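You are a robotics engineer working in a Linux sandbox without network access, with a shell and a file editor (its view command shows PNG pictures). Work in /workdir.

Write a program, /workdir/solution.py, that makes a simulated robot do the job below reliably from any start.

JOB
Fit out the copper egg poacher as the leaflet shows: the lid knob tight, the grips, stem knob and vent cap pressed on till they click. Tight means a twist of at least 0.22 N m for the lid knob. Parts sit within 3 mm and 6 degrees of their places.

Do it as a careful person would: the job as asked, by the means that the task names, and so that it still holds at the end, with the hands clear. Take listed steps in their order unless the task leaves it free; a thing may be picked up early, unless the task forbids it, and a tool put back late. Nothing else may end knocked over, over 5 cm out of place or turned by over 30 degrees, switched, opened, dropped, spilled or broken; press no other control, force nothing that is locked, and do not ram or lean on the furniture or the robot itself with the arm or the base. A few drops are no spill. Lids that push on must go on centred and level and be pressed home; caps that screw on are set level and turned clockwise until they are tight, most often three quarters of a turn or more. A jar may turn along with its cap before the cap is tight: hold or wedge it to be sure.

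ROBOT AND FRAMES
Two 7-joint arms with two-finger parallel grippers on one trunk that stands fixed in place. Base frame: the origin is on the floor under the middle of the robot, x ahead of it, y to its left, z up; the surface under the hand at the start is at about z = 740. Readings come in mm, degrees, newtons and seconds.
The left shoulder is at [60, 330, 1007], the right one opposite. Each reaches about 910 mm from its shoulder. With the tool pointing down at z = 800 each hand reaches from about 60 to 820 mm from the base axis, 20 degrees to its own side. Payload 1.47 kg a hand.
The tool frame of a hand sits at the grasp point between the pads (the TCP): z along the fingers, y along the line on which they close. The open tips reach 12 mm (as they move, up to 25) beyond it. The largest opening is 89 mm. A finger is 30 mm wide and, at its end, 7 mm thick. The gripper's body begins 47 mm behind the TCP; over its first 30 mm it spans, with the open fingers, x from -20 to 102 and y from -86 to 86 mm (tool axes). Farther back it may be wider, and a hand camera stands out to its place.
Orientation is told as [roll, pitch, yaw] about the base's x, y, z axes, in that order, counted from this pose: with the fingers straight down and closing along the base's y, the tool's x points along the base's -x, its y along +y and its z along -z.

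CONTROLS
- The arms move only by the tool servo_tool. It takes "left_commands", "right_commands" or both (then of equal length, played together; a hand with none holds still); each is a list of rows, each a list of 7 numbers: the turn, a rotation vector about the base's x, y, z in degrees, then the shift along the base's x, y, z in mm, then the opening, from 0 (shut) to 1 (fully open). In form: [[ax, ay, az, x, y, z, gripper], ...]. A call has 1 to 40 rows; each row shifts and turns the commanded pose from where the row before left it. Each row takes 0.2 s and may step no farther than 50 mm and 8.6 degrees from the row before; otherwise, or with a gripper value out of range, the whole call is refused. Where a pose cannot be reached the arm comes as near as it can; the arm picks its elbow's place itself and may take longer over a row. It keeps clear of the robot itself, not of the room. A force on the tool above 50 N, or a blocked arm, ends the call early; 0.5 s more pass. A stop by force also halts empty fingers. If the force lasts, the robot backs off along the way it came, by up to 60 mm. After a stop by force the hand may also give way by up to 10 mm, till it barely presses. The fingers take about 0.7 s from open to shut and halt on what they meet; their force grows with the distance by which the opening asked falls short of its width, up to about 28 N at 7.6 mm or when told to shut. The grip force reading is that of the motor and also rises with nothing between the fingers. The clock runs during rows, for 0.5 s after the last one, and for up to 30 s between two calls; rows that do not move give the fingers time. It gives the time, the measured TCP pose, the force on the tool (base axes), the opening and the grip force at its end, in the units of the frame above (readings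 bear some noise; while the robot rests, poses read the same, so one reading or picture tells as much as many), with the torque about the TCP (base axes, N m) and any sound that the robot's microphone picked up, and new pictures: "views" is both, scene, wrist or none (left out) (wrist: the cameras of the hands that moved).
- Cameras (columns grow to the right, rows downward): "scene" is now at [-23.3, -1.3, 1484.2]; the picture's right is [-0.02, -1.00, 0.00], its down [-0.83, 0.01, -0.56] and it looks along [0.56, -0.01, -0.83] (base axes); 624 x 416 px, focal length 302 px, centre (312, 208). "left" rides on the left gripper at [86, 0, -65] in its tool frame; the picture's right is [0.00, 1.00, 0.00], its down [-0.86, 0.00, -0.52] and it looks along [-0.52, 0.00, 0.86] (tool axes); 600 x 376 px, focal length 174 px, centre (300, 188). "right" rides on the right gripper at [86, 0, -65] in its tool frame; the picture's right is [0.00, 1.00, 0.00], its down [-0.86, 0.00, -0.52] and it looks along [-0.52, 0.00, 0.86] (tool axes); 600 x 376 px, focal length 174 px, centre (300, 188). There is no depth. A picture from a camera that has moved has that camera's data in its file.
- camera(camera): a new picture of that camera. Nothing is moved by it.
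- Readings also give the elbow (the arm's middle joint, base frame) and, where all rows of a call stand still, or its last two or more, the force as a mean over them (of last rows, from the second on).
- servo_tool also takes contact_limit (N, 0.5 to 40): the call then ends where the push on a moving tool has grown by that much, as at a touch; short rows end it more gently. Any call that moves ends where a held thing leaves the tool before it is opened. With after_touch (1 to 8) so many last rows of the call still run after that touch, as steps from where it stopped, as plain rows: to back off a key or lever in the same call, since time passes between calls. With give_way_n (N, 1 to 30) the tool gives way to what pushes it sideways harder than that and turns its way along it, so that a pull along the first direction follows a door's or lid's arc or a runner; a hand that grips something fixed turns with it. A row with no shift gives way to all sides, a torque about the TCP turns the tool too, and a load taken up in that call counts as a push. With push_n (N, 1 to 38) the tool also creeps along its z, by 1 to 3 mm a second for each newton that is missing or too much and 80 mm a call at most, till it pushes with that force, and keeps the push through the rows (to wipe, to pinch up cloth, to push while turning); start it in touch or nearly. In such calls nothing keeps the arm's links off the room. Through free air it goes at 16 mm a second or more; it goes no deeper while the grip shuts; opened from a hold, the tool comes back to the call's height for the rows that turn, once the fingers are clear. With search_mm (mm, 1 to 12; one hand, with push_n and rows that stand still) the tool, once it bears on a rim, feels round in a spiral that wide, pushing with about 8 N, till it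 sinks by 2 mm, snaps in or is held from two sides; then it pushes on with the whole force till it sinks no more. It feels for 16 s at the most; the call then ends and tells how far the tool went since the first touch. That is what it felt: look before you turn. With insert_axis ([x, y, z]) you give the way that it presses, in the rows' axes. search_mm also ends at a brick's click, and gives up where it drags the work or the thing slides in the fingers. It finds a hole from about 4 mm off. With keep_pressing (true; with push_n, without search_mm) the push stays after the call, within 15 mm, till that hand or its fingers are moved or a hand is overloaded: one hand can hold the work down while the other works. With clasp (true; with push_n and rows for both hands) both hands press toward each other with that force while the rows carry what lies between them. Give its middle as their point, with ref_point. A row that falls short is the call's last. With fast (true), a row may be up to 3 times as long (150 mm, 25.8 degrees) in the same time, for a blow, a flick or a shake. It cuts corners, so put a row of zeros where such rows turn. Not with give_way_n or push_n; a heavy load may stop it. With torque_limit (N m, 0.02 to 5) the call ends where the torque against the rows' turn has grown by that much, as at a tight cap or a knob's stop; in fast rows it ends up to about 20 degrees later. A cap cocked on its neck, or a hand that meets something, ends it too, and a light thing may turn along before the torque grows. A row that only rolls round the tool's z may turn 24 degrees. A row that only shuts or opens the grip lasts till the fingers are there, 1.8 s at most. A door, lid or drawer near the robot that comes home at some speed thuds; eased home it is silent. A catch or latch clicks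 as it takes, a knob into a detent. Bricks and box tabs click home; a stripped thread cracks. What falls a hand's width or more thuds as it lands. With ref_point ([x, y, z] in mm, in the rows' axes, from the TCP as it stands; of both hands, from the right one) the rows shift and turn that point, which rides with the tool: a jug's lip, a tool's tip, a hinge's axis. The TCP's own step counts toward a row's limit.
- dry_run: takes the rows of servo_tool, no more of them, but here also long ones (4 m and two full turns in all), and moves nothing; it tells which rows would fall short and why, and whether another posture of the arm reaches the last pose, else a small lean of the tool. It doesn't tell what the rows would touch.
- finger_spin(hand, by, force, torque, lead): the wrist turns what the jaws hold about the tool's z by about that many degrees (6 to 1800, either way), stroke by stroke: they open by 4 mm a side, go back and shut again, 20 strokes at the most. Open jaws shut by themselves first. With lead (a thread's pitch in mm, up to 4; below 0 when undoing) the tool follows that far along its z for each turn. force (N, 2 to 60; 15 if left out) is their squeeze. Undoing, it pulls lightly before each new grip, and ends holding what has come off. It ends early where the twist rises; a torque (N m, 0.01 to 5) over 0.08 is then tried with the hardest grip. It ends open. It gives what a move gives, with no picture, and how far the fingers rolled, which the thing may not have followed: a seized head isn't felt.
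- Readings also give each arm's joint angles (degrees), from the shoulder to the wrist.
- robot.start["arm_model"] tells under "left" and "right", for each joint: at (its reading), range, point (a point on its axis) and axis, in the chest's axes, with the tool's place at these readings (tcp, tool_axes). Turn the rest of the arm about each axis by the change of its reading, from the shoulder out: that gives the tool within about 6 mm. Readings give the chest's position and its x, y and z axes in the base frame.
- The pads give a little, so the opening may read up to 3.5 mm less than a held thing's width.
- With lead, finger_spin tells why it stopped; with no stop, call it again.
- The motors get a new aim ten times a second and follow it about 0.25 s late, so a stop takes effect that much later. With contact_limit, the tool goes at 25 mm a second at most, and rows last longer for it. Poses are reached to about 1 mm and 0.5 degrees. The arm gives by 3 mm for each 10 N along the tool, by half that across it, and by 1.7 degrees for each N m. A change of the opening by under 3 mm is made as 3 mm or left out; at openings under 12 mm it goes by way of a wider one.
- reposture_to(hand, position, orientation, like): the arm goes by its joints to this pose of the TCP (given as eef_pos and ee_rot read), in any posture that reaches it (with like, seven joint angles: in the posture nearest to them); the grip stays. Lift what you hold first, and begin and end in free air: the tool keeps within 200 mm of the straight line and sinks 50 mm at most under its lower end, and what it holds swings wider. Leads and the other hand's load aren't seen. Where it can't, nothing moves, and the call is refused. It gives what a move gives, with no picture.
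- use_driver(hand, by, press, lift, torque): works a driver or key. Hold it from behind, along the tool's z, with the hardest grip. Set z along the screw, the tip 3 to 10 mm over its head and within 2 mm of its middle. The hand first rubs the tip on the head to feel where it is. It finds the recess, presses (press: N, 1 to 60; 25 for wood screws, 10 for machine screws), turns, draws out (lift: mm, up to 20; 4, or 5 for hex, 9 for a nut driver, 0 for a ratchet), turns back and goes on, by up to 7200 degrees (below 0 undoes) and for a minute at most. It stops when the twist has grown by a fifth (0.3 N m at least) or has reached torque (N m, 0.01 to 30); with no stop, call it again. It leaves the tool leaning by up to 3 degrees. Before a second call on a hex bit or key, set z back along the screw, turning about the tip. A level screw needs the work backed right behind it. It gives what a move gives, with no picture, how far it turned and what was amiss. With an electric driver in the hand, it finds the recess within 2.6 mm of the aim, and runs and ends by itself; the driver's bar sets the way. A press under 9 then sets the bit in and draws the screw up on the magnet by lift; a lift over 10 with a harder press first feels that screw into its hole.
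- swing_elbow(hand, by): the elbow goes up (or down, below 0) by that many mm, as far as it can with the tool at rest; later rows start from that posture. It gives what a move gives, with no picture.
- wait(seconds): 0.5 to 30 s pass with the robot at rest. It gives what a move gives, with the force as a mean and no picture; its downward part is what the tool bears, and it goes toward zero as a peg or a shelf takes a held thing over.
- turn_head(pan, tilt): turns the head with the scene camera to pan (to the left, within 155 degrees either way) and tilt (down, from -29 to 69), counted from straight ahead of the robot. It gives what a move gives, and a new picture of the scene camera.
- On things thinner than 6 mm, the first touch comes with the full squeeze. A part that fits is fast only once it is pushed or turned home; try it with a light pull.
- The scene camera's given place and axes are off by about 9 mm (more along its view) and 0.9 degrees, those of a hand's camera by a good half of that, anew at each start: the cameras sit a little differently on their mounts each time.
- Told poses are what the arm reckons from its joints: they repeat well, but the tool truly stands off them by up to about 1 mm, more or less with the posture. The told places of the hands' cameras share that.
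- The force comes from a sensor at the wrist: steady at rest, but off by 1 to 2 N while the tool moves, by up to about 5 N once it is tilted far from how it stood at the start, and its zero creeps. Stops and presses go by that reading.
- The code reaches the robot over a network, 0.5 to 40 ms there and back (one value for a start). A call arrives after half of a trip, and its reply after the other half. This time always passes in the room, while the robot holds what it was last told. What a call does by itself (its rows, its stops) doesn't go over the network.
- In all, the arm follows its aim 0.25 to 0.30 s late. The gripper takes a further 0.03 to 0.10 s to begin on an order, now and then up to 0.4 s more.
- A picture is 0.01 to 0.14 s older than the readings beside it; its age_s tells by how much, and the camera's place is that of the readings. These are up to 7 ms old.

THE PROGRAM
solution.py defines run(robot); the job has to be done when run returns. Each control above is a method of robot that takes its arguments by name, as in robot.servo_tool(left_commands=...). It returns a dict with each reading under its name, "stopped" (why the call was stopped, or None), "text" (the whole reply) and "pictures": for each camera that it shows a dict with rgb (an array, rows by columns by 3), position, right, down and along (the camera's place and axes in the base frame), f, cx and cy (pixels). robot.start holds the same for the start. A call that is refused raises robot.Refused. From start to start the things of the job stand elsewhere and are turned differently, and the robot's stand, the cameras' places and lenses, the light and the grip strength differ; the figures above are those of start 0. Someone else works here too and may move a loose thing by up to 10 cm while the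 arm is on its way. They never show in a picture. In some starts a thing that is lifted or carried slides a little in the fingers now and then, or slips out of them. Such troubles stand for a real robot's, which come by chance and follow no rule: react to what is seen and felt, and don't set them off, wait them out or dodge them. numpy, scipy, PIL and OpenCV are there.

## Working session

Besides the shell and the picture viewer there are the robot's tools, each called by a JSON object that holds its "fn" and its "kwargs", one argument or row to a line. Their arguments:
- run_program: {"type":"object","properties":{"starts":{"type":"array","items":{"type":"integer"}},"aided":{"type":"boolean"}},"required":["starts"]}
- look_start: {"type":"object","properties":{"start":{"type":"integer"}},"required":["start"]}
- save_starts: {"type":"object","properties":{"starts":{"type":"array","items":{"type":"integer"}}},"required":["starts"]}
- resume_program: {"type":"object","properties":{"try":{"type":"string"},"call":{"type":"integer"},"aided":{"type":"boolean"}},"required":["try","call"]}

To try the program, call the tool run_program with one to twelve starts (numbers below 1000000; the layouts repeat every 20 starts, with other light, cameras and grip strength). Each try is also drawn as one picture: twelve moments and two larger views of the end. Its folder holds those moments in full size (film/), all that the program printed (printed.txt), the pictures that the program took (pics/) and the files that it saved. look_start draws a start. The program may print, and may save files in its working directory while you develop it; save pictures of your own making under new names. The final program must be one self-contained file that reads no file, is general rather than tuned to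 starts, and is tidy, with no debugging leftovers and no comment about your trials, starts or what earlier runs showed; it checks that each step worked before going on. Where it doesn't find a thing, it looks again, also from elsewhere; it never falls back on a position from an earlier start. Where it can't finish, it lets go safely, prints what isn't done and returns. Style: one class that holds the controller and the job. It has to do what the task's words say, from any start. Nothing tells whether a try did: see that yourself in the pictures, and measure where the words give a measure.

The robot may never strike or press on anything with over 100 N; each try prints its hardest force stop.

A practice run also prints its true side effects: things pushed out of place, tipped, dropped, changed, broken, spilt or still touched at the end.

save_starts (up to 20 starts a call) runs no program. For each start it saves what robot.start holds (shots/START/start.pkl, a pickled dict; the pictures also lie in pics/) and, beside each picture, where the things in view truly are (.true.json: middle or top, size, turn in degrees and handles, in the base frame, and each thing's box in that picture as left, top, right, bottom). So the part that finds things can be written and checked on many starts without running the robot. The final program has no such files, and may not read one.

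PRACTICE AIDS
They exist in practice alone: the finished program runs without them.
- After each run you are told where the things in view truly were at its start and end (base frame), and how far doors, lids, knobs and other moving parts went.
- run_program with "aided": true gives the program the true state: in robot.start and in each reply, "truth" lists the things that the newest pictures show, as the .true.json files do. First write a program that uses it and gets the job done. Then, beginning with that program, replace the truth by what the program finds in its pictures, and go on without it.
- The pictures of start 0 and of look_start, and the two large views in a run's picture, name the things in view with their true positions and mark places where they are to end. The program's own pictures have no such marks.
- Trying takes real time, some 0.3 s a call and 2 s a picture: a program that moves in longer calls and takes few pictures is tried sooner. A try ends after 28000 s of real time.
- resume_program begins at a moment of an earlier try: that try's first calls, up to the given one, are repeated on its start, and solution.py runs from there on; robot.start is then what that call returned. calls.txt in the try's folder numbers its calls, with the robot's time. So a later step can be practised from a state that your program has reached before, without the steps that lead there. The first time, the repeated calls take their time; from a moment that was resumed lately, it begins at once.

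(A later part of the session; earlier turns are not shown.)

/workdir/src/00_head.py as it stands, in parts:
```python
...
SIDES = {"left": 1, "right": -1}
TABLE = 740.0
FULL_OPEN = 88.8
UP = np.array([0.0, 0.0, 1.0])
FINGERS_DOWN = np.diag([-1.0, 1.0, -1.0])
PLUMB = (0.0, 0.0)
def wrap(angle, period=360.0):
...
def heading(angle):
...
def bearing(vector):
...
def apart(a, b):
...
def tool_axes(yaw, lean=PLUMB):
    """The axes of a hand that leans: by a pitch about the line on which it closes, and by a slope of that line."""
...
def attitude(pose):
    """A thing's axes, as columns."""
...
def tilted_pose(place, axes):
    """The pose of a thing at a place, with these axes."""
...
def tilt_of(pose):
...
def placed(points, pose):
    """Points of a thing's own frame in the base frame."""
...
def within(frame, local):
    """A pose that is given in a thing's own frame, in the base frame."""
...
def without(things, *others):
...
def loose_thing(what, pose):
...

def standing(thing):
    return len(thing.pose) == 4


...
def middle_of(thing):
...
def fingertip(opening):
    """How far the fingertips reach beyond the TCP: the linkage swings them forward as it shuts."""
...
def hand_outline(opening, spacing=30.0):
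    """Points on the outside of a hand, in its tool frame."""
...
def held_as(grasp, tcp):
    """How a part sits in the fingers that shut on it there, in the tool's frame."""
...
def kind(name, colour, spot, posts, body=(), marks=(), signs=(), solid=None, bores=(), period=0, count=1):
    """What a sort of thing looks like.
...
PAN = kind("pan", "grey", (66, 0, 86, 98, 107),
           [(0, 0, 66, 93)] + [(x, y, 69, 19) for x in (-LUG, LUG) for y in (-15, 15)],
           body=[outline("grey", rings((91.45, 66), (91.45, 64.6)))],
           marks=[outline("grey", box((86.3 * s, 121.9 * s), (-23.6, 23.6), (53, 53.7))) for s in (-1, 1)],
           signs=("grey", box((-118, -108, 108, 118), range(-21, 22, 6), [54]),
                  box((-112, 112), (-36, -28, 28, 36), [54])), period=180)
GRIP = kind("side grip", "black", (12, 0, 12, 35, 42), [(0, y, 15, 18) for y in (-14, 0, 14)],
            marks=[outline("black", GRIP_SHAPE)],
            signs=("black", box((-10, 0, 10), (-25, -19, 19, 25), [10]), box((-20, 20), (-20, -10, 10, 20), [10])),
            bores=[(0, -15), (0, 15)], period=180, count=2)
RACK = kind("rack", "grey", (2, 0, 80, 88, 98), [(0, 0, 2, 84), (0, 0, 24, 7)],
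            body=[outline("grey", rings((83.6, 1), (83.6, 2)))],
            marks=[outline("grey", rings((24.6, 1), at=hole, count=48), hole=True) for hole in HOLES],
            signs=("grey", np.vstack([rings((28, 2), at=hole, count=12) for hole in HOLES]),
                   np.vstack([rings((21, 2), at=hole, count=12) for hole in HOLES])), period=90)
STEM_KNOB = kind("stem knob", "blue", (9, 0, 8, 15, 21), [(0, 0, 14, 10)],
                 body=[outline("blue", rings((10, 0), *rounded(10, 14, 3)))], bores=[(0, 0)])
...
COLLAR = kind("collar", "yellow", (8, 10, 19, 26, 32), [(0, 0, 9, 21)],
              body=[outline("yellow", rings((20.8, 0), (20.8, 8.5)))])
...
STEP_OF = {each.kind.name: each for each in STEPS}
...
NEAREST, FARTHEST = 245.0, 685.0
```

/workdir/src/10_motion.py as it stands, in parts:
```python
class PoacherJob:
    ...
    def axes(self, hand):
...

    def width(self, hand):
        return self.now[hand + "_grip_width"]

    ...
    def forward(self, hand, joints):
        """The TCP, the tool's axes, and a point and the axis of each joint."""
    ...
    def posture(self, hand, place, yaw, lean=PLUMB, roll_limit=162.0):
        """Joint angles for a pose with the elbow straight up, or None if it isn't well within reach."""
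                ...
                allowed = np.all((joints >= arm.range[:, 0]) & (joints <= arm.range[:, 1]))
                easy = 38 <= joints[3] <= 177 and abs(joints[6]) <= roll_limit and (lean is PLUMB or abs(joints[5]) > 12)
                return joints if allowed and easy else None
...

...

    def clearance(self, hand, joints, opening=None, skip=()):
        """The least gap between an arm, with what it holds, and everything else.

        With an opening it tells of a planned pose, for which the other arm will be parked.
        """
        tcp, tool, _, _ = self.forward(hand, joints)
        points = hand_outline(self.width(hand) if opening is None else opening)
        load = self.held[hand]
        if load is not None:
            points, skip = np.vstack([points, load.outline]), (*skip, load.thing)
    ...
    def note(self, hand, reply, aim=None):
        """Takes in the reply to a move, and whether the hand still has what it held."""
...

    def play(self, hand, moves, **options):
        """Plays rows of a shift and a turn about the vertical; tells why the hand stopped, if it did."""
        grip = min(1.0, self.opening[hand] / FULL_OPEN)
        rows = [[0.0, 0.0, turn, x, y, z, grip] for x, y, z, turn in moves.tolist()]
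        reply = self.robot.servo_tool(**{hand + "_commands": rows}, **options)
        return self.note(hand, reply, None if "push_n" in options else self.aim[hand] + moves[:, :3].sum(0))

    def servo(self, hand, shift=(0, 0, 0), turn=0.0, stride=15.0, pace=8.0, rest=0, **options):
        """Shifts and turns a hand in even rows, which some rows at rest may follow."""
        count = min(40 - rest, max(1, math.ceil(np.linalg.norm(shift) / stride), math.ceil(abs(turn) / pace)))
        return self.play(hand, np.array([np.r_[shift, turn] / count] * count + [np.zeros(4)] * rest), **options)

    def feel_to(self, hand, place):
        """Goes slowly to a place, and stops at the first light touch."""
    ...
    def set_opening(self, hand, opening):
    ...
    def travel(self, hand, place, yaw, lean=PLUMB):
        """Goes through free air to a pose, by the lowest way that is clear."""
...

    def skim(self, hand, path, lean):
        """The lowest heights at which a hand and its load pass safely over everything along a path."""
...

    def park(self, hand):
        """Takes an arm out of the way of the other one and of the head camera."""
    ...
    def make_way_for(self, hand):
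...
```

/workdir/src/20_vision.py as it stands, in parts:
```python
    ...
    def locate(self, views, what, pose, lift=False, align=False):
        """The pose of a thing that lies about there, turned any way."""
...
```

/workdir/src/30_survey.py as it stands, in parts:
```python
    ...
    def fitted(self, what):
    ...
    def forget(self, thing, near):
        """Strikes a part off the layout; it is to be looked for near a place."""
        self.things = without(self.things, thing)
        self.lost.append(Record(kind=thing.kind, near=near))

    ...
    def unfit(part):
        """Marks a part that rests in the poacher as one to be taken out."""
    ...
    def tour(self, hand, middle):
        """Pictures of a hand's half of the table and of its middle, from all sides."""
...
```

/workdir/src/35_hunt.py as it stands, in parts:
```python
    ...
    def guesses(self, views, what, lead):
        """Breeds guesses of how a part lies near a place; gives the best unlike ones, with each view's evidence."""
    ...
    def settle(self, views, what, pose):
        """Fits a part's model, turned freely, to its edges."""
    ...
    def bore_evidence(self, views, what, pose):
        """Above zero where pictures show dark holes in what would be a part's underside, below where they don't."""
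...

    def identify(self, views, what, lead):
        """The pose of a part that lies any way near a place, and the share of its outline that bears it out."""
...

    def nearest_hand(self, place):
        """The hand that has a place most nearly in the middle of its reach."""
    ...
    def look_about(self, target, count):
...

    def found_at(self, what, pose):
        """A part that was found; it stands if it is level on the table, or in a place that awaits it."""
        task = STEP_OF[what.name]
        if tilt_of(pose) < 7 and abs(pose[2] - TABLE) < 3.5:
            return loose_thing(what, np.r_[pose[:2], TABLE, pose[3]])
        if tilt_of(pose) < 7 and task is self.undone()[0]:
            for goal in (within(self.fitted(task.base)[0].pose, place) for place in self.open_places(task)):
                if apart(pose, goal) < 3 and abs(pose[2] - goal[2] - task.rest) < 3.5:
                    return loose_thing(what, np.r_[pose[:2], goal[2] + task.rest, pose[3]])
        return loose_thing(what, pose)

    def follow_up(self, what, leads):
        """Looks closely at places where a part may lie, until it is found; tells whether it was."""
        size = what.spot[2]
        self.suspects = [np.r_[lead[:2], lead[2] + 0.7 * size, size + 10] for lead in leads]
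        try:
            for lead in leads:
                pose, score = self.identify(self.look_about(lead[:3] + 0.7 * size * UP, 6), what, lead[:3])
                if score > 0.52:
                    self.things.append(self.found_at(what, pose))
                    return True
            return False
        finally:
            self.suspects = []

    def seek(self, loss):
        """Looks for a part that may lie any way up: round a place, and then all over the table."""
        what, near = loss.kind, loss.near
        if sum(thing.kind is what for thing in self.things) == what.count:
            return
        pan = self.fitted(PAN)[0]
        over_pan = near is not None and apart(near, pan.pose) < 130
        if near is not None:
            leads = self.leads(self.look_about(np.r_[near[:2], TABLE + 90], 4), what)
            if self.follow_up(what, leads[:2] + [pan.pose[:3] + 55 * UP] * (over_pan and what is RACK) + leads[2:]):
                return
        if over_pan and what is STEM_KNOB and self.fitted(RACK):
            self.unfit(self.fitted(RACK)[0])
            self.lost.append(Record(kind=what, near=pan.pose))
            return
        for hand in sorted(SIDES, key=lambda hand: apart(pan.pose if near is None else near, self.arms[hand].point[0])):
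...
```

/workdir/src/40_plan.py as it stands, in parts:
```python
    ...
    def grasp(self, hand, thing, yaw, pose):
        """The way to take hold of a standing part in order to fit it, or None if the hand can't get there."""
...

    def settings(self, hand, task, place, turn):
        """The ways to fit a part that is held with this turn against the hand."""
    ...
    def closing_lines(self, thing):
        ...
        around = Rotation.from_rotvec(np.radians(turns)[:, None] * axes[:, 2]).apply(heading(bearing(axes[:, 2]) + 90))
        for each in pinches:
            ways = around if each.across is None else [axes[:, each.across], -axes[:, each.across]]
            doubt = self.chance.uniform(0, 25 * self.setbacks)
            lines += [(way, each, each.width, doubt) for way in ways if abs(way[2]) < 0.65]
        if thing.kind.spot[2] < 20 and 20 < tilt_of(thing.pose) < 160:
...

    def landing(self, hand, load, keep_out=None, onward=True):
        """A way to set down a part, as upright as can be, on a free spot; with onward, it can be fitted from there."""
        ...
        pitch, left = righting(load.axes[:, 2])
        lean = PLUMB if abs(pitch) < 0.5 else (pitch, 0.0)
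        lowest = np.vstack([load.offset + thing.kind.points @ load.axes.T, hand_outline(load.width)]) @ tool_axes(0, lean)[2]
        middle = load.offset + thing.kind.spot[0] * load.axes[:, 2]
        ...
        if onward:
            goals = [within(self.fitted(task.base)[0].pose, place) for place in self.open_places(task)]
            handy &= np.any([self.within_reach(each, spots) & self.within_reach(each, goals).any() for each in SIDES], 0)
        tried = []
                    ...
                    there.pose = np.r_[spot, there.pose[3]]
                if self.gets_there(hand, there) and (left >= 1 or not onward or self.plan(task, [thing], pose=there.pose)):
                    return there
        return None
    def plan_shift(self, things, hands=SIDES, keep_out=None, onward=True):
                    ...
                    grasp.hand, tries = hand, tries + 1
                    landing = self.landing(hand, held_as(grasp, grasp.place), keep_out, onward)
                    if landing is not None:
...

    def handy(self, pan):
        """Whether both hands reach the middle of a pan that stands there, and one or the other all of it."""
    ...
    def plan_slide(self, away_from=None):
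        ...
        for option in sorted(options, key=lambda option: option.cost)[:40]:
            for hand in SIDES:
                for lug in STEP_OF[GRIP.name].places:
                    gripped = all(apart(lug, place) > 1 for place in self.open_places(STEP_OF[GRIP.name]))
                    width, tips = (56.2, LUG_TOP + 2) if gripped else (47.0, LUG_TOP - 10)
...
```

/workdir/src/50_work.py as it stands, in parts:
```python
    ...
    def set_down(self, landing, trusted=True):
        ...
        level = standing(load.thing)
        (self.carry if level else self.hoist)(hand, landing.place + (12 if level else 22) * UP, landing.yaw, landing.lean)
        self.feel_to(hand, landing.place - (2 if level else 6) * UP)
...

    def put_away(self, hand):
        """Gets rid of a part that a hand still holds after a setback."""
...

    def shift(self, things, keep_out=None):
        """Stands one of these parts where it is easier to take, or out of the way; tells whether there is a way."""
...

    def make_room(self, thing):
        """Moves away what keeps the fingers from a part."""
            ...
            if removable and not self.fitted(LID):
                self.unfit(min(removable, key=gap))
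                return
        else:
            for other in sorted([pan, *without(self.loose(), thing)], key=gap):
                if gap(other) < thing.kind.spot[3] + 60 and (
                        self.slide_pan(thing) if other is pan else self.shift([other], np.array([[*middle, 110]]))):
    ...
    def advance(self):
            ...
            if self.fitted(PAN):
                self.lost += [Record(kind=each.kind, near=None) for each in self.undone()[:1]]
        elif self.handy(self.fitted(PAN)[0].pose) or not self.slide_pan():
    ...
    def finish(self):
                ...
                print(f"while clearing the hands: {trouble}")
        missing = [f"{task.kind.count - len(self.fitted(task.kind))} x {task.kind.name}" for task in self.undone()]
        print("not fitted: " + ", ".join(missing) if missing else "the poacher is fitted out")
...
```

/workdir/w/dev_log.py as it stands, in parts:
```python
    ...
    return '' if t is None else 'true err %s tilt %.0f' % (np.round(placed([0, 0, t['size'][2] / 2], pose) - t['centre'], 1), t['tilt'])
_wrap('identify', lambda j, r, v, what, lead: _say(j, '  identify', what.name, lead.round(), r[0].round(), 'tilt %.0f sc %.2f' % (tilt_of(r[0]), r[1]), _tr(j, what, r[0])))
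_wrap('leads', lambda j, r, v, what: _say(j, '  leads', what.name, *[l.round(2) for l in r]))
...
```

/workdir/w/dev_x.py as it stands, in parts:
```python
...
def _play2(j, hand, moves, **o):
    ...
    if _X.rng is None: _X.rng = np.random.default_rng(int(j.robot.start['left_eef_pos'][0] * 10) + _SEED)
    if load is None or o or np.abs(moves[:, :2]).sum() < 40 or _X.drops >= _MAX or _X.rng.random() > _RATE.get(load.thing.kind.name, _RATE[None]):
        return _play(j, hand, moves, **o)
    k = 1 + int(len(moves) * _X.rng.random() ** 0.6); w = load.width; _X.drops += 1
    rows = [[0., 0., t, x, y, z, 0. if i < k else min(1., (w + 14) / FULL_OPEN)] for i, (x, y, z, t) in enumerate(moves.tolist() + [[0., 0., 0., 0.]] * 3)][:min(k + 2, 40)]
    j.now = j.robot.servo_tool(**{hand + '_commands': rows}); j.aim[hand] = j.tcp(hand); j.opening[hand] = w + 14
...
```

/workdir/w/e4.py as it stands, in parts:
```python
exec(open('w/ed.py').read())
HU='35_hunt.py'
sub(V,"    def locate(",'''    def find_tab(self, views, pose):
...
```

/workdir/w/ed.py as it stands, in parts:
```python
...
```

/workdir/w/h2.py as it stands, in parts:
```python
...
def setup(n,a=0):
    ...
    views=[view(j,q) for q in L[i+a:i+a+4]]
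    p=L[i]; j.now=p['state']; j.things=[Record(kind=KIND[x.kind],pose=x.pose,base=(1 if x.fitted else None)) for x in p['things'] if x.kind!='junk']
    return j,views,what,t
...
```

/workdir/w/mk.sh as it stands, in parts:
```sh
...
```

```bash
cd /workdir; cat > w/e.py <<'E'
exec(open('w/ed.py').read()); U='35_hunt.py'
sub(M,'''    def width(self, hand):''','''    def stance(self, hand):
        """The place that a hand is told to be at, its yaw and its lean."""
        pitch, slope, yaw = Rotation.from_matrix(self.axes(hand) @ FINGERS_DOWN).as_euler("yxz", degrees=True)
        return np.r_[self.aim[hand], yaw, round(pitch), round(slope)]

    def width(self, hand):''')
sub(M,'''easy = 38 <= joints[3] <= 177 and abs(joints[6]) <= roll_limit and (lean is PLUMB or abs(joints[5]) > 12)''','''easy = 38 <= joints[3] <= 177 and joints[5] > 12 and abs(joints[6]) <= roll_limit''')
sub(M,'''    def clearance(self, hand, joints, opening=None, skip=()):
        """The least gap between an arm, with what it holds, and everything else.

        With an opening it tells of a planned pose, for which the other arm will be parked.
        """
        tcp, tool, _, _ = self.forward(hand, joints)
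        points = hand_outline(self.width(hand) if opening is None else opening)
        load = self.held[hand]
''','''    def clearance(self, hand, joints, opening=None, skip=(), load=None):
        """The least gap between an arm, with what it holds or is to hold, and everything else.

        With an opening it tells of a planned pose, for which the other arm will be parked.
        """
        tcp, tool, _, _ = self.forward(hand, joints)
        points = hand_outline(self.width(hand) if opening is None else opening)
        load = load or self.held[hand]
''')
cut(M,'    def play(','    def feel_to(','''    def play(self, hand, moves, **options):
        """Plays rows of a turn and a shift; tells why the hand stopped, if it did."""
        grip = min(1.0, self.opening[hand] / FULL_OPEN)
        reply = self.robot.servo_tool(**{hand + "_commands": [move + [grip] for move in moves.tolist()]}, **options)
        return self.note(hand, reply, None if "push_n" in options else self.aim[hand] + moves[:, 3:].sum(0))

    def servo(self, hand, shift=(0, 0, 0), turn=0.0, stride=15.0, pace=8.0, rest=0, **options):
        """Shifts a hand and turns it about the vertical in even rows, which some rows at rest may follow."""
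        count = min(40 - rest, max(1, math.ceil(np.linalg.norm(shift) / stride), math.ceil(abs(turn) / pace)))
        return self.play(hand, np.array([np.r_[0, 0, turn, shift] / count] * count + [np.zeros(6)] * rest), **options)

''')
cut(M,'    def skim(','    def park(','''    def skim(self, load, path):
        """The lowest heights at which a hand and its load pass safely over everything along a path of stances."""
        shape = np.vstack([np.pad(np.vstack([hand_outline(load.width), load.outline]), ((0, 0), (0, 1))), load.discs])
        posts, heights = self.posts([load.thing]), []
        for stance in path:
            points = shape[:, :3] @ tool_axes(stance[3], stance[4:]).T
            gaps = np.linalg.norm(points[:, None, :2] + stance[:2] - posts[:, :2], axis=2) - shape[:, 3:] - posts[:, 3]
            tops = np.where(gaps < 20, posts[:, 2], TABLE).max(1)
            heights.append((tops - points[:, 2]).max() + 12)
        heights[-1] = max(heights[-1], path[-1, 2])
        along = np.r_[0, np.cumsum(np.linalg.norm(np.diff(path, axis=0) * [1, 1, 0, 1, 1, 1], axis=1))]
        return (np.array(heights) - np.maximum(np.abs(along - along[:, None]) - 15, 0)).max(1)

    def can_follow(self, hand, load, path):
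        """Whether an arm can take a load along a path of stances, without a leap of its joints or a touch."""
        before = None
        for stance in path:
            joints = self.posture(hand, stance[:3], stance[3], stance[4:], roll_limit=173)
            if (joints is None or before is not None and np.abs(joints - before).max() > 25
                    or self.clearance(hand, joints, load.width, load=load) <= 6):
                return False
            before = joints
        return True

    def sweep(self, hand, load, start, end):
        """Rows that take a load from one stance to another and keep it low, or None if no such way is clear."""
        first, last = (self.posture(hand, each[:3], each[3], each[4:], roll_limit=173) for each in (start, end))
        if first is None or last is None:
            return None
        shoulder, shares = self.arms[hand].point[0], np.linspace(0, 1, 31)
        azimuth = bearing(start[:3] - shoulder)
        arc = wrap(bearing(end[:3] - shoulder) - azimuth)
        yaw = start[3] + arc + SIDES[hand] * (last[6] - first[6])
        end = np.r_[end[:3], yaw + wrap(end[3] - yaw), end[4:]]
        radii, ways = np.linspace(apart(start, shoulder), apart(end, shoulder), len(shares)), []
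        for bend in (0, 50, -50, 100, 170):
            path = np.linspace(start, end, len(shares))
            bent = np.clip(radii - bend * np.sin(math.pi * shares), min(NEAREST, *radii), max(FARTHEST, *radii))
            path[:, :2] = shoulder[:2] + bent[:, None] * [heading(azimuth + share * arc)[:2] for share in shares]
            path[:, 2] = self.skim(load, path)
            steps = np.diff(path, axis=0)
            rows = np.maximum(np.linalg.norm(steps[:, :3], axis=1) / 40, np.abs(steps[:, 3:]).sum(1) / 8)
            ways.append((rows @ (path[1:, 2] - start[2] + 20), path, np.r_[0, np.cumsum(rows + 1e-6)]))
        for _, path, clock in sorted(ways, key=lambda way: way[0]):
            if self.can_follow(hand, load, path[1:-1]):
                ticks = np.linspace(0, clock[-1], math.ceil(clock[-1]) + 1)
                rise, fall = (np.linspace(a, b, math.ceil(abs(a[2] - b[2]) / 40) + 1)
                              for a, b in ((start, path[0]), (path[-1], end)))
                stances = np.vstack([rise, np.transpose([np.interp(ticks, clock, part) for part in path.T]), fall])
                turns = Rotation.from_euler("yxz", stances[:, [4, 5, 3]], degrees=True)
                return np.c_[(turns[1:] * turns[:-1].inv()).as_rotvec(degrees=True), np.diff(stances[:, :3], axis=0)]
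        return None

    def carry(self, hand, place, yaw, lean=PLUMB):
        """Takes a part to a pose in one low sweep; failing that, it lifts it clear and goes by the joints."""
        load, start = self.held[hand], self.stance(hand)
        moves = self.sweep(hand, load, start, np.r_[place, yaw, lean])
        if moves is None:
            self.servo(hand, (self.skim(load, start[None])[0] + 15 - start[2]) * UP, stride=8)
            self.travel(hand, place, yaw, lean)
            return
        for first in range(0, len(moves), 40):
            if self.play(hand, moves[first:first + 40]):
                raise RuntimeError(f"the {hand} arm was stopped: {self.now['stopped']}")

''')
# planning
sub(P,'''    def settings(self, hand''','''    def goals(self, task):
        """The poses in which a step still awaits parts."""
        return [within(base.pose, place) for base in self.fitted(task.base) for place in self.open_places(task)]

    def settings(self, hand''')
sub(P,'''        for each in pinches:
''','''        for rank, each in enumerate(pinches):
''')
sub(P,'''            doubt = self.chance.uniform(0, 25 * self.setbacks)
            lines += [(way, each, each.width, doubt)''','''            cost = 15 * rank + self.chance.uniform(0, 25 * self.setbacks)
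            lines += [(way, each, each.width, cost)''')
sub(P,'''    def landing(self, hand, load, keep_out=None, onward=True):''','''    def landing(self, hand, load, start, keep_out=None, onward=False):''')
sub(P,'''        lean = PLUMB if abs(pitch) < 0.5 else (pitch, 0.0)
''','''        lean = (round(pitch), 0)
''')
sub(P,'''            goals = [within(self.fitted(task.base)[0].pose, place) for place in self.open_places(task)]
''','''            goals = self.goals(task)
''')
sub(P,'''                if self.gets_there(hand, there) and (left >= 1 or not onward or self.plan(task, [thing], pose=there.pose)):
                    return there''','''                if (self.gets_there(hand, there) and (not onward or self.plan(task, [thing], pose=there.pose))
                        and self.sweep(hand, load, start, np.r_[place + 15 * UP, yaw, lean]) is not None):
                    return there''')
sub(P,'''                    landing = self.landing(hand, held_as(grasp, grasp.place), keep_out, onward)''','''                    start = np.r_[grasp.place, grasp.yaw, grasp.lean]
                    landing = self.landing(hand, held_as(grasp, grasp.place), start, keep_out, onward)''')
sub(P,'''    def handy(self, pan):''','''    def plan_drag(self, thing, goal):
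        """A way to put shut fingertips on a part, as near to its middle as can be, or None."""
        top = np.r_[middle_of(thing)[:2], placed(thing.kind.points, thing.pose)[:, 2].max() + fingertip(0)]
        way = bearing(goal - top)
        for inset, turn, hand in itertools.product((0, 6, 12, 16), (0, 180), SIDES):
            place = top + inset * heading(way)
            touch = Record(hand=hand, thing=thing, place=place, over=place + 70 * UP, yaw=way + turn, lean=PLUMB, opening=0)
            if self.gets_there(hand, touch):
                return touch
        return None

    def handy(self, pan):''')
# work
sub(W,'''        (self.carry if level else self.hoist)(hand, landing.place + (12 if level else 22) * UP, landing.yaw, landing.lean)''','''        self.carry(hand, landing.place + 15 * UP, landing.yaw, landing.lean)''')
cut(W,'    def put_away(','    def shift(','''    def release(self, hand):
        """Lowers what a hand holds onto whatever is under it, and lets go."""
        load = self.held[hand]
        if load is not None:
            self.feel_to(hand, np.r_[self.aim[hand][:2], TABLE])
            self.let_go(hand, np.r_[self.tcp(hand) + self.axes(hand) @ load.offset, 0], 10)
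            self.forget(load.thing, load.thing.pose)

    def put_away(self, hand):
        """Gets rid of a part that a hand still holds after a setback."""
        load = self.held[hand]
        if load is not None and not load.engaged:
            landing = self.landing(hand, load, self.stance(hand))
            if landing is not None:
                self.set_down(landing, trusted=False)
        self.release(hand)

''')
sub(W,'''    def make_room(self, thing):''','''    def drag(self, thing, goal):
        """Drags a part toward a place under shut fingertips; tells whether there is a way."""
        touch = self.plan_drag(thing, goal)
        if touch is not None:
            hand = touch.hand
            self.make_way_for(hand)
            self.set_opening(hand, 0.0)
            self.travel(hand, touch.over, touch.yaw)
            if self.feel_to(hand, touch.place - 6 * UP):
                self.servo(hand, (goal - middle_of(thing)) * [1, 1, 0], stride=3, push_n=3)
            self.servo(hand, (touch.over - self.tcp(hand)) * UP)
            self.forget(thing, goal)
        return touch is not None

    def make_room(self, thing):''')
sub(W,'''                self.unfit(min(removable, key=gap))
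                return
''','''                self.unfit(min(removable, key=gap))
                return
            if apart(middle, pan.pose) > 12 and self.drag(thing, pan.pose[:3]):
                return
''')
cut(W,'''        for hand in SIDES:
            try:
                if self.held[hand] is not None:''','''        missing =''','''        for hand, action in itertools.product(SIDES, (self.put_away, self.release, self.park)):
            try:
                action(hand)
            except (RuntimeError, self.robot.Refused) as trouble:
                print(f"while clearing the hands: {trouble}")
''')
# hunt
cut(U,'    def identify(','    def nearest_hand(','''    def identify(self, views, what, lead, expected=UP):
        """The pose of a part that lies any way near a place, and the share of its outline that bears it out.

        Where a part on its side looks alike from both ends, it is taken to point the way that was expected.
        """
        found, pivot = [], what.spot[0] * UP
        for pose, evidence in self.guesses(views, what, lead):
            showing = [view for view, share in zip(views, evidence) if share >= 0.4 * evidence.max()] or views
            found.append((*self.settle(showing, what, pose), evidence.mean(), showing))
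        pose, score, evidence, showing = max(found, key=lambda each: each[1] + 2 * each[2])
        goals = [goal for goal in self.goals(STEP_OF[what.name]) if apart(goal, lead) < what.spot[4]]
        for guess in [np.r_[placed(pivot, pose) - pivot, 0], *goals]:
            level = self.settle(showing, what, np.pad(self.locate(showing, what, guess, lift=True)[0], (0, 2)))
            if level[1] > score + 0.1:
                pose, score = level
        axis = attitude(pose)[:, 2]
        flipped = tilted_pose(placed(what.solid[0].points[:, 2].max() * UP, pose), attitude(pose) * [-1, 1, -1])
        if what.bores and abs(axis[2]) < 0.5 and abs(axis @ expected) > 0.7:
            reverse = axis @ expected < 0
        elif what.bores:
            reverse = self.bore_evidence(showing, what, flipped) > self.bore_evidence(showing, what, pose)
        else:
            reverse = what is COLLAR and axis[2] < 0
        return self.settle(showing, what, flipped)[0] if reverse else pose, score

''')
cut(U,'    def found_at(',None,'''    def found_at(self, what, pose):
        """A part that was found; it stands if it is level on the table, or in a place that awaits it."""
        task = STEP_OF[what.name]
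        if tilt_of(pose) < 7 and abs(pose[2] - TABLE) < 3.5:
            return loose_thing(what, np.r_[pose[:2], TABLE, pose[3]])
        if tilt_of(pose) < 7 and task is self.undone()[0]:
            for goal in self.goals(task):
                if apart(pose, goal) < 3 and abs(pose[2] - goal[2] - task.rest) < 3.5:
                    return loose_thing(what, np.r_[pose[:2], goal[2] + task.rest, pose[3]])
        return loose_thing(what, pose)

    def follow_up(self, loss, views):
        """Looks closely wherever some pictures suggest that a lost part lies; tells whether it was found."""
        what, size = loss.kind, loss.kind.spot[2]
        leads, found = self.leads(views, what), []
        if what is RACK:
            leads.insert(sum(lead[3] > 0.08 for lead in leads), self.fitted(PAN)[0].pose[:3] + 55 * UP)
        self.suspects = [np.r_[lead[:2], lead[2] + 0.7 * size, size + 10] for lead in leads]
        for lead in leads:
            try:
                close_views = self.look_about(lead[:3] + 0.7 * size * UP, 6)
            except (RuntimeError, self.robot.Refused) as trouble:
                print(f"while looking for the {what.name}: {trouble}")
                continue
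            found.append(self.identify(close_views, what, lead[:3], loss.axis))
            if found[-1][1] > 0.62:
                break
        self.suspects = []
        pose, score = max(found, key=lambda each: each[1], default=(None, 0))
        if score > 0.52:
            self.things.append(self.found_at(what, pose))
        return score > 0.52

    def seek(self, loss):
        """Looks for a part that may lie any way up: round a place, all over the table, and under the rack."""
        what, pan = loss.kind, self.fitted(PAN)[0]
        if sum(thing.kind is what for thing in self.things) == what.count:
            return
        if loss.near is not None and self.follow_up(loss, self.look_about(np.r_[loss.near[:2], TABLE + 90], 4)):
            return
        near = pan.pose if loss.near is None else loss.near
        for hand in sorted(SIDES, key=lambda hand: apart(near, self.arms[hand].point[0])):
            self.make_way_for(hand)
            self.set_opening(hand, FULL_OPEN)
            if self.follow_up(loss, self.tour(hand, pan.pose[:2])):
                return
        if what is not STEM_KNOB or not self.fitted(RACK):
            raise RuntimeError(f"the {what.name} is nowhere to be seen")
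        self.unfit(self.fitted(RACK)[0])
        self.lost.append(loss_of(what, pan.pose))
''')
sub(S,'''        """Strikes a part off the layout; it is to be looked for near a place."""
        self.things = without(self.things, thing)
        self.lost.append(Record(kind=thing.kind, near=near))''','''        """Strikes a part off the layout; it is to be looked for near a place or a pose."""
        self.things = without(self.things, thing)
        self.lost.append(loss_of(thing.kind, near))''')
sub(H,'''def standing(thing):''','''def loss_of(what, near=None):
    """A part to be looked for near a place, or near a pose that also tells how it may lie."""
    return Record(kind=what, near=near, axis=UP if near is None or len(near) < 6 else attitude(near)[:, 2])


def standing(thing):''')
sub(W,'''                self.lost += [Record(kind=each.kind, near=None) for each in self.undone()[:1]]''','''                self.lost.append(loss_of(task.kind))''')
E
python3 w/e.py
sed -i 's/lambda j, r, v, what, lead: _say/lambda j, r, v, what, lead, *a: _say/' w/dev_log.py
cat >> w/dev_log.py <<'E'
_wrap('drag', lambda j, r, t, g: _say(j, '  drag', r, t.kind.name))
_wrap('release', lambda j, r, h: None)
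E
python3 - <<'E'
s=open('/workdir/w/dev_x.py').read()
s=s.replace("np.abs(moves[:, :2]).sum()","np.abs(moves[:, 3:5]).sum()")
s=s.replace("rows = [[0., 0., t, x, y, z, 0. if i < k else min(1., (w + 14) / FULL_OPEN)] for i, (x, y, z, t) in enumerate(moves.tolist() + [[0., 0., 0., 0.]] * 3)]","rows = [m + [0. if i < k else min(1., (w + 14) / FULL_OPEN)] for i, m in enumerate(moves.tolist() + [[0.] * 6] * 3)]")
open('/workdir/w/dev_x.py','w').write(s)
E
sed -i "s/^    p=L\[i\]; j.now=p\['state'\]; j.things=\[Record(kind=KIND\[x.kind\],pose=x.pose,base=(1 if x.fitted else None))/    p=L[i]; j.now=p['state']; j.things=[Record(kind=KIND[x.kind],pose=x.pose,local=np.array([999,999.]),base=(1 if x.fitted else None))/" w/h2.py
export OMP_NUM_THREADS=1 OPENBLAS_NUM_THREADS=1; time python3 w/h2.py > w/o1.txt; awk '{print}' w/o1.txt | sed -E 's/ +/ /g' | paste - - | cut -c1-170
```

```text
 0 stem knob t 85 z750 [-1.1 -2.3 -1.4] t 94 sc 0.81 	 1 side grip t 0 z747 [ 0.2 -0.4 0.3] t 0 sc 1.00 yaw 0
 2 stem knob t 85 z750 [-0.9 -0.7 2.4] t 86 sc 0.89 	 3 egg cup t 36 z820 [ 0.4 -0.7 1.9] t 35 sc 0.75 yaw 1
 4 egg cup t 0 z761 [-0. -0.2 1.1] t 0 sc 0.88 yaw 1	 5 vent cap t 0 z747 [-0.9 0.2 -0.3] t 2 sc 1.00 
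 6 lid knob t 0 z753 [-0.9 -0.1 0.1] t 2 sc 0.89 	 7 side grip t 0 z747 [-0.2 0.1 -0.2] t 2 sc 0.92 yaw -1
 8 stem knob t180 z747 [ 2. -0.7 -0.4] t179 sc 0.62 	 9 egg cup t 0 z761 [1.2 0.3 1.1] t 1 sc 0.86 yaw 0
10 egg cup t 69 z765 [ 1.4 -1.1 -0.3] t 67 sc 0.71 yaw -0	11 vent cap t 86 z747 [ 1.6 -2.1 0.6] t 94 sc 0.82 
12 lid knob t180 z753 [ 1.6 -1.3 0.7] t178 sc 0.84 	13 side grip t 0 z747 [ 0.2 -0.4 0.8] t 3 sc 0.85 yaw -0
14 stem knob t 0 z747 [ 0.6 -0.3 0.5] t 3 sc 0.80 	15 egg cup t 69 z765 [-0.1 -0.9 0. ] t 68 sc 0.80 yaw 1
16 egg cup t 69 z765 [-0.7 -0.6 0.7] t 68 sc 0.70 yaw -1	17 egg cup t 0 z761 [ 0.3 -0.2 1.5] t 0 sc 0.95 yaw 1
18 vent cap t 0 z747 [ 0.3 -0.3 -0.7] t 1 sc 1.00 	19 lid knob t 0 z753 [ 0.7 -0.6 -1.3] t 1 sc 0.83 
20 collar t 0 z744 [ 0.3 -0.3 -0.7] t 4 sc 0.83 	21 lid knob t180 z753 [ 0.1 -0.4 0.4] t179 sc 0.96 
22 vent cap t 0 z747 	23 collar t 0 z744 [ 1.2 -0. 0.9] t 1 sc 0.59 
24 lid knob t 70 z756 [ 0.3 -0.2 -0.3] t 73 sc 0.83 	25 vent cap t 90 z747 [ 2.8 0.6 -0. ] t 92 sc 0.99 
26 collar t 0 z744 [-0.2 0.3 -0.6] t 1 sc 0.84 	27 lid knob t 66 z755 [-0.5 1.4 -0. ] t 65 sc 0.92 
28 vent cap t 0 z747 [-0.3 0.8 -0.5] t 2 sc 0.95 	29 collar t180 z744 [ 0.4 0.8 -1.2] t 3 sc 0.82 
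30 egg cup t 0 z782 [ 0.8 -0.5 0.9] t 1 sc 0.71 yaw 1	31 lid t 0 z762 [ 0.3 0.1 -0.5] t 1 sc 0.82 yaw -0
32 stem knob t 0 z751 [ 2.1 0.8 -3.1] t103 sc 0.22 	33 egg cup t 0 z782 [0. 0.4 2. ] t 1 sc 0.78 yaw -1
34 egg cup t 0 z782 [-1.1 3.8 20.5] t 28 sc 0.84 yaw 16	35 side grip t 0 z747 [0.1 0.7 1.2] t 0 sc 1.00 yaw 0
36 lid t 11 z827 [0.2 1.2 1.4] t 10 sc 0.73 yaw 121	37 side grip t180 z747 [0.2 0.2 0.8] t180 sc 0.97 yaw -0
38 side grip t 0 z747 [-0. 0.3 0.3] t 2 sc 0.90 yaw -0	39 stem knob t 0 z751 [ 1.8 -0.1 -0.4] t 3 sc 0.82 
40 lid t 26 z796 [ 0.3 -0. 0.4] t 26 sc 0.75 yaw -69	41 stem knob t 90 z754 [ 2.5 0.7 -3.5] t 86 sc 0.59 
42 egg cup t 0 z761 [-1.6 -0.9 1.8] t 0 sc 0.89 yaw 0	43 egg cup t 44 z795 [-0.6 -1.8 1.9] t 42 sc 0.64 yaw 0
44 side grip t 0 z747 [-0.2 -0.6 0.6] t 1 sc 0.89 yaw -0	45 lid t 33 z804 [-1.2 -0.4 0.1] t 33 sc 0.61 yaw 17
46 stem knob t 85 z754 [-0.3 1.1 0.8] t 99 sc 0.36 	47 egg cup t 0 z761 [-0.4 0.4 1.2] t 1 sc 0.80 yaw -0
48 egg cup t 39 z796 [-0.9 -0.5 0.6] t 40 sc 0.73 yaw -0	49 side grip t 90 z772 [-4. 1.3 1.6] t 90 sc 0.36 yaw -8
50 egg cup t 0 z782 [ 0.6 -0.9 1.9] t 0 sc 0.90 yaw -1	51 lid t 0 z762 [0.7 0.2 0.8] t 0 sc 0.86 yaw 0
52 egg cup t 37 z796 [ 0.9 -1.2 1.3] t 38 sc 0.71 yaw 0	53 lid t 33 z803 [-0. -0.5 0.2] t 33 sc 0.65 yaw 16
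54 side grip t160 z757 [-0.8 0.1 -0.6] t156 sc 0.74 yaw -1	55 stem knob t 0 z751 [ 0.7 0.3 -0.5] t 1 sc 0.90 
56 rack t 24 z806 [-1.2 0.3 -0.1] t 25 sc 0.78 yaw 0	57 lid t 19 z788 [-0.5 -0. 0. ] t 19 sc 0.82 yaw 1
58 side grip t180 z747 [0. 0.6 0.6] t177 sc 0.89 yaw -0	59 stem knob t180 z751 [-1.4 -0.1 0.4] t174 sc 0.87 
60 rack t 20 z779 [0.2 0.8 0. ] t 21 sc 0.74 yaw -0	61 lid t 31 z801 [-0.1 0.2 -0.1] t 31 sc 0.63 yaw -19
62 egg cup t 69 z800 [-0.1 0.8 0.2] t 67 sc 0.66 yaw -2	63 egg cup t 80 z807 [ 0.7 -0.8 -0.6] t 81 sc 0.71 yaw 0
64 lid t 26 z796 [ 1.1 -0.8 0.6] t 26 sc 0.78 yaw -18	65 egg cup t 0 z782 [-0. -0. 2.3] t 0 sc 0.79 yaw -1
66 lid t 28 z797 [-0. -0.4 1.6] t 28 sc 0.72 yaw 19	67 egg cup t 34 z796 [-1.6 -1. 1. ] t 35 sc 0.89 yaw -0
68 egg cup t 37 z796 [-0.3 1.1 1. ] t 37 sc 0.87 yaw 0	69 lid t 19 z788 [-0.3 -0.1 0.1] t 19 sc 0.86 yaw 6
real	1m53.969s
user	3m18.678s
sys	0m21.669s
```

```bash
cd /workdir; cat > w/t.py <<'E'
exec(open('w/h2.py').read().split("if __name__")[0])
R=pickle.load(open('w/h2.pkl','rb')); rows=[]
for n in (32,46,49):
    j,views,what,t=setup(n,4)
    rows.append(np.hstack([draw(j,v,[(what.solid,R[n])],np.array(t['centre']),k=3,w=240,h=200,tag=str(n),gain=1.5) for v in views]))
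cv2.imwrite('w/a.png',np.vstack(rows))
E
OMP_NUM_THREADS=1 python3 w/t.py
```

```text
(no output)
```

View /workdir/w/a.png

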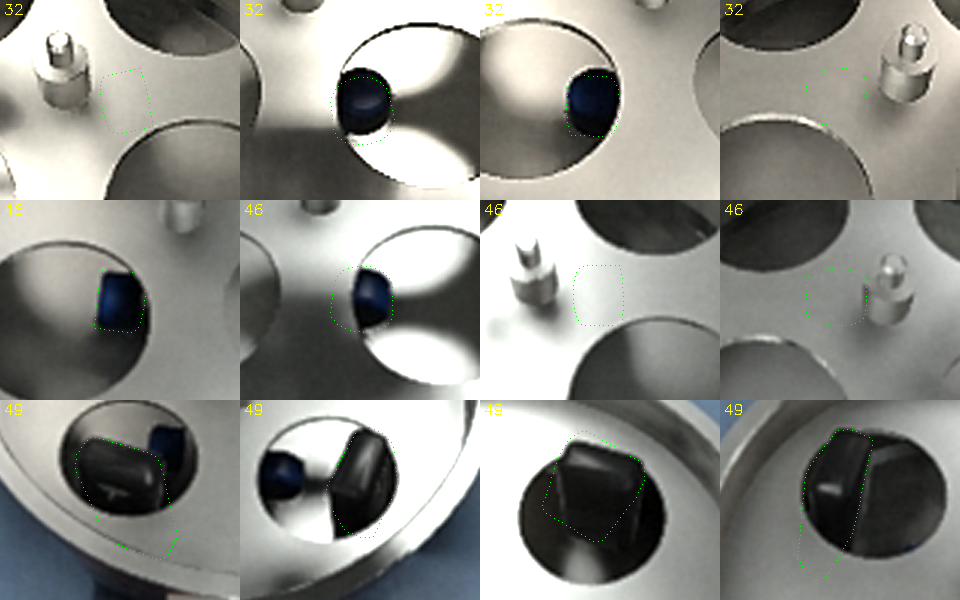

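```bash
cd /workdir; cat w/h4.py; cat > w/t.py <<'E'
exec(open('w/off.py').read())
from multiprocessing import Pool
def case(a):
    what,r,tilt,rel=a
    j,L=state('041_start11',174); pan=j.fitted(PAN)[0]; j.lost=[]
    az=(r*7+rel*3+tilt)%360
    axes=Rotation.from_euler('zyz',[0,tilt,az+rel],degrees=True).as_matrix()
    pts=what.points@axes.T; c=pan.pose[:3]+r*heading(az)
    mid=pts.mean(0); place=c-mid*[1,1,0]+(4-pts[:,2].min())*UP
    if np.hypot(*(pts+place-pan.pose[:3])[:,:2].T).max()>84: return None
    th=loose_thing(what,tilted_pose(place,axes)); j.things.append(th); t0=time.time()
    p=j.plan_shift([th],SIDES,None,False); d=j.plan_drag(th,pan.pose[:3])
    return '%s r%d t%d rel%d: %s %s %.0fs'%(what.name[:4],r,tilt,rel,'w%.0f p%d>%d'%(p[0].width,p[0].lean[0],p[1].lean[0]) if p else '-','D' if d else 'nodrag',time.time()-t0)
A=[(w,r,t,rel) for w in (0,1) for r in ((0,12,30,45,55,62) if w==0 else (0,12,40,60,73)) for t in (0,90,180) for rel in ((0,45,90) if w==0 or t==90 else (0,))]
def c2(a): return case(((GRIP,STEM_KNOB)[a[0]],*a[1:]))
with Pool(2) as P_: R=[x for x in P_.map(c2,A,1) if x]
for k in range(0,len(R),4): print(' | '.join(R[k:k+4]))
E
export OMP_NUM_THREADS=1 OPENBLAS_NUM_THREADS=1; time python3 w/t.py
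```

```text
exec(open('w/off.py').read())
from multiprocessing import Pool
D=pickle.load(open('w/drops.pkl','rb')); R=pickle.load(open('w/h2.pkl','rb'))
def setup(n):
    run,i,kn,t,near=D[n]; j,L=load2(run); p=L[i]; restore(j,dict(p,things=[x for x in p['things'] if x.kind!='junk']))
    for x in j.things:
        if x.kind is PAN: x.base=None
    th=loose_thing(KIND[kn],R[n]); j.things.append(th); return j,th,t
def case(n):
    if R[n] is None: return '%d none'%n
    j,th,t=setup(n); t0=time.time(); ps=j.pinches(th); t1=time.time(); pl=j.plan_shift([th],onward=False)
    s='%2d %-9s t%3d/%3.0f z%d r%3.0f n%3d %.1f %.1fs '%(n,th.kind.name,t['tilt'],tilt_of(th.pose),t['centre'][2]-740,apart(t['centre'],j.fitted(PAN)[0].pose),len(ps),t1-t0,time.time()-t1)
    if pl:
        g,l=pl; tool=tool_axes(g.yaw,g.lean); s+='%s w%.0f+%.0f lean %.0f %.0f c%.0f(%.0f) -> %.0f left %.0f'%(g.hand[0],g.width,g.opening-g.width,*g.lean,g.cost,ps[0].cost,l.lean[0],tilt_of(l.pose))
    return s
if __name__=='__main__':
    with Pool(2) as P_: print('\n'.join(P_.map(case,[int(a) for a in sys.argv[1:]] or range(len(D)),1)))
side r0 t0 rel0: w28 p0>0 D 1s | side r0 t0 rel45: w28 p0>0 D 1s | side r0 t0 rel90: w28 p0>0 D 1s | side r0 t90 rel0: w55 p0>60 D 4s
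side r0 t90 rel45: w55 p0>60 D 4s | side r0 t90 rel90: w55 p0>60 D 4s | side r0 t180 rel0: w28 p0>60 D 1s | side r0 t180 rel45: w28 p0>60 D 1s
side r0 t180 rel90: w28 p0>60 D 1s | side r12 t0 rel0: w28 p0>0 D 1s | side r12 t0 rel45: w28 p0>0 D 1s | side r12 t0 rel90: w28 p0>0 D 1s
side r12 t90 rel0: w56 p8>60 D 4s | side r12 t90 rel45: w17 p0>0 D 3s | side r12 t90 rel90: w17 p0>0 D 3s | side r12 t180 rel0: w28 p0>60 D 2s
side r12 t180 rel45: w28 p0>60 D 1s | side r12 t180 rel90: w28 p0>60 D 2s | side r30 t0 rel0: w56 p30>30 D 1s | side r30 t0 rel45: - D 0s
side r30 t0 rel90: w28 p0>0 D 1s | side r30 t90 rel0: w55 p16>60 D 4s | side r30 t90 rel45: w12 p0>0 D 4s | side r30 t90 rel90: w12 p0>0 D 3s
side r30 t180 rel0: w56 p30>-34 D 1s | side r30 t180 rel45: - D 0s | side r30 t180 rel90: w28 p0>60 D 1s | side r45 t0 rel0: - D 0s
side r45 t0 rel45: - D 0s | side r45 t0 rel90: w28 p0>0 D 1s | side r45 t90 rel0: w56 p30>60 D 4s | side r45 t90 rel45: w46 p30>0 D 3s
side r45 t90 rel90: w12 p0>0 D 3s | side r45 t180 rel0: - D 0s | side r45 t180 rel45: - D 0s | side r45 t180 rel90: w28 p-16>60 D 1s
side r55 t0 rel0: - D 0s | side r55 t0 rel45: - D 0s | side r55 t0 rel90: w28 p45>45 D 1s | side r55 t90 rel0: - D 3s
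side r55 t90 rel45: w40 p45>0 D 3s | side r55 t90 rel90: w16 p16>0 D 3s | side r55 t180 rel0: - D 0s | side r55 t180 rel45: - D 0s
side r55 t180 rel90: w28 p45>-34 D 1s | side r62 t0 rel0: - D 0s | side r62 t90 rel0: - D 3s | side r62 t180 rel0: - D 0s
stem r0 t0 rel0: w20 p0>0 D 2s | stem r0 t90 rel0: w20 p0>60 D 4s | stem r0 t90 rel45: w20 p0>60 D 3s | stem r0 t90 rel90: w20 p0>60 D 4s
stem r0 t180 rel0: w20 p0>60 D 3s | stem r12 t0 rel0: w20 p0>0 D 2s | stem r12 t90 rel0: w21 p0>60 D 4s | stem r12 t90 rel45: w21 p0>60 D 3s
stem r12 t90 rel90: w21 p0>60 D 4s | stem r12 t180 rel0: w20 p0>60 D 3s | stem r40 t0 rel0: w20 p0>0 D 2s | stem r40 t90 rel0: w20 p8>60 D 3s
stem r40 t90 rel45: w22 p30>60 D 3s | stem r40 t90 rel90: w17 p0>0 D 3s | stem r40 t180 rel0: w20 p0>60 D 3s | stem r60 t0 rel0: w20 p-8>-8 D 2s
stem r60 t90 rel0: w20 p30>60 D 3s | stem r60 t90 rel45: w23 p45>0 D 4s | stem r60 t90 rel90: w14 p8>0 D 3s | stem r60 t180 rel0: w20 p-8>60 D 3s
stem r73 t0 rel0: - D 1s | stem r73 t90 rel0: - D 3s | stem r73 t90 rel45: - D 3s | stem r73 t90 rel90: - D 3s
stem r73 t180 rel0: - D 3s
real	1m18.831s
user	2m35.307s
sys	0m0.239s
```

```bash
cd /workdir; export OMP_NUM_THREADS=1 OPENBLAS_NUM_THREADS=1; time python3 w/h4.py > w/o2.txt; grep -vE "t  0/" w/o2.txt | sed -E 's/ +/ /g; s/ n ?[0-9]+ [0-9.]+ / /' | paste - - | cut -c1-190; w/mk.sh w/dev_x.py
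```

```text
 0 stem knob t 85/ 94 z10 r153 2.1s l w20+7 lean 16 -0 c13(13) -> 60 left 50	 2 stem knob t 85/ 86 z10 r102 2.9s l w19+14 lean 0 0 c235(235) -> 0 left 86
 3 egg cup t 36/ 35 z80 r110 3.6s r w56+14 lean 0 0 c-62(-62) -> -34 left 1	 8 stem knob t180/179 z7 r101 1.7s 
10 egg cup t 69/ 67 z25 r204 1.3s l w56+14 lean 0 0 c-68(-68) -> 60 left 7	11 vent cap t 86/ 94 z7 r204 3.6s l w15+14 lean 0 0 c-33(-33) -> 60 left 34
12 lid knob t180/178 z13 r224 2.0s l w34+14 lean 0 0 c41(41) -> 60 left 118	15 egg cup t 69/ 68 z25 r148 1.7s l w56+14 lean 0 -14 c-43(-43) -> 60 left 7
16 egg cup t 69/ 68 z25 r157 1.6s l w56+14 lean -8 -0 c-62(-62) -> 60 left 0	21 lid knob t180/179 z13 r157 2.8s r w34+14 lean -16 -1 c43(43) -> 60 left 103
22 none	24 lid knob t 70/ 73 z16 r166 4.9s l w34+14 lean 0 0 c-67(-67) -> 60 left 13
25 vent cap t 90/ 92 z7 r201 2.0s l w15+14 lean 8 -0 c-21(-21) -> 60 left 40	27 lid knob t 66/ 65 z15 r198 4.9s r w34+14 lean 0 -0 c-68(-68) -> 60 left 5
29 collar t180/ 3 z4 r108 0.4s 	36 lid t 11/ 10 z87 r 19 2.2s r w14+14 lean 0 0 c-65(-65) -> -10 left 0
37 side grip t180/180 z7 r176 0.9s r w28+14 lean -8 -0 c50(50) -> 60 left 112	40 lid t 26/ 26 z56 r146 4.4s r w14+14 lean 0 0 c-63(-63) -> -26 left 0
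41 stem knob t 90/ 86 z14 r 70 3.8s 	43 egg cup t 44/ 42 z55 r 46 5.3s 
45 lid t 33/ 33 z64 r 99 3.7s r w14+14 lean -8 -0 c-55(-55) -> 25 left 0	46 stem knob t 85/ 99 z14 r 22 6.4s 
48 egg cup t 39/ 40 z56 r 45 6.6s l w56+14 lean 0 0 c-47(-47) -> -34 left 6	49 side grip t 90/ 90 z32 r 59 6.6s 
52 egg cup t 37/ 38 z56 r 47 6.7s l w56+7 lean -8 -9 c-12(-12) -> -34 left 11	53 lid t 33/ 33 z63 r101 4.9s r w14+14 lean -8 0 c-59(-59) -> 25 left 0
54 side grip t160/156 z17 r256 7.3s l w56+14 lean 8 -12 c55(41) -> 60 left 107	56 rack t 24/ 25 z66 r 4 4.2s l w13+14 lean 0 0 c-63(-63) -> -25 left 0
57 lid t 19/ 19 z48 r185 2.1s l w14+14 lean 0 0 c-63(-63) -> -19 left 0	58 side grip t180/177 z7 r197 1.1s r w56+14 lean 0 0 c49(49) -> 60 left 117
59 stem knob t180/174 z11 r 66 4.0s 	60 rack t 20/ 21 z39 r194 4.3s l w13+14 lean 0 0 c-63(-63) -> -21 left 0
61 lid t 31/ 31 z61 r116 5.2s r w14+14 lean 0 30 c-37(-37) -> -9 left 0	62 egg cup t 69/ 67 z60 r 45 3.7s l w56+14 lean 0 -0 c-49(-49) -> 60 left 7
63 egg cup t 80/ 81 z67 r 53 2.6s 	64 lid t 26/ 26 z56 r148 4.9s r w14+14 lean 0 0 c-63(-63) -> -26 left 0
66 lid t 28/ 28 z57 r136 5.1s r w14+14 lean 0 0 c-63(-63) -> -28 left 0	67 egg cup t 34/ 35 z56 r 51 7.8s r w56+14 lean 0 0 c-54(-54) -> -34 left 0
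68 egg cup t 37/ 37 z56 r 51 7.3s r w56+14 lean 0 0 c-49(-49) -> -34 left 3	69 lid t 19/ 19 z48 r193 2.8s l w14+14 lean 0 0 c-63(-63) -> -19 left 0
built
real	3m21.565s
user	6m35.893s
sys	0m0.493s
```

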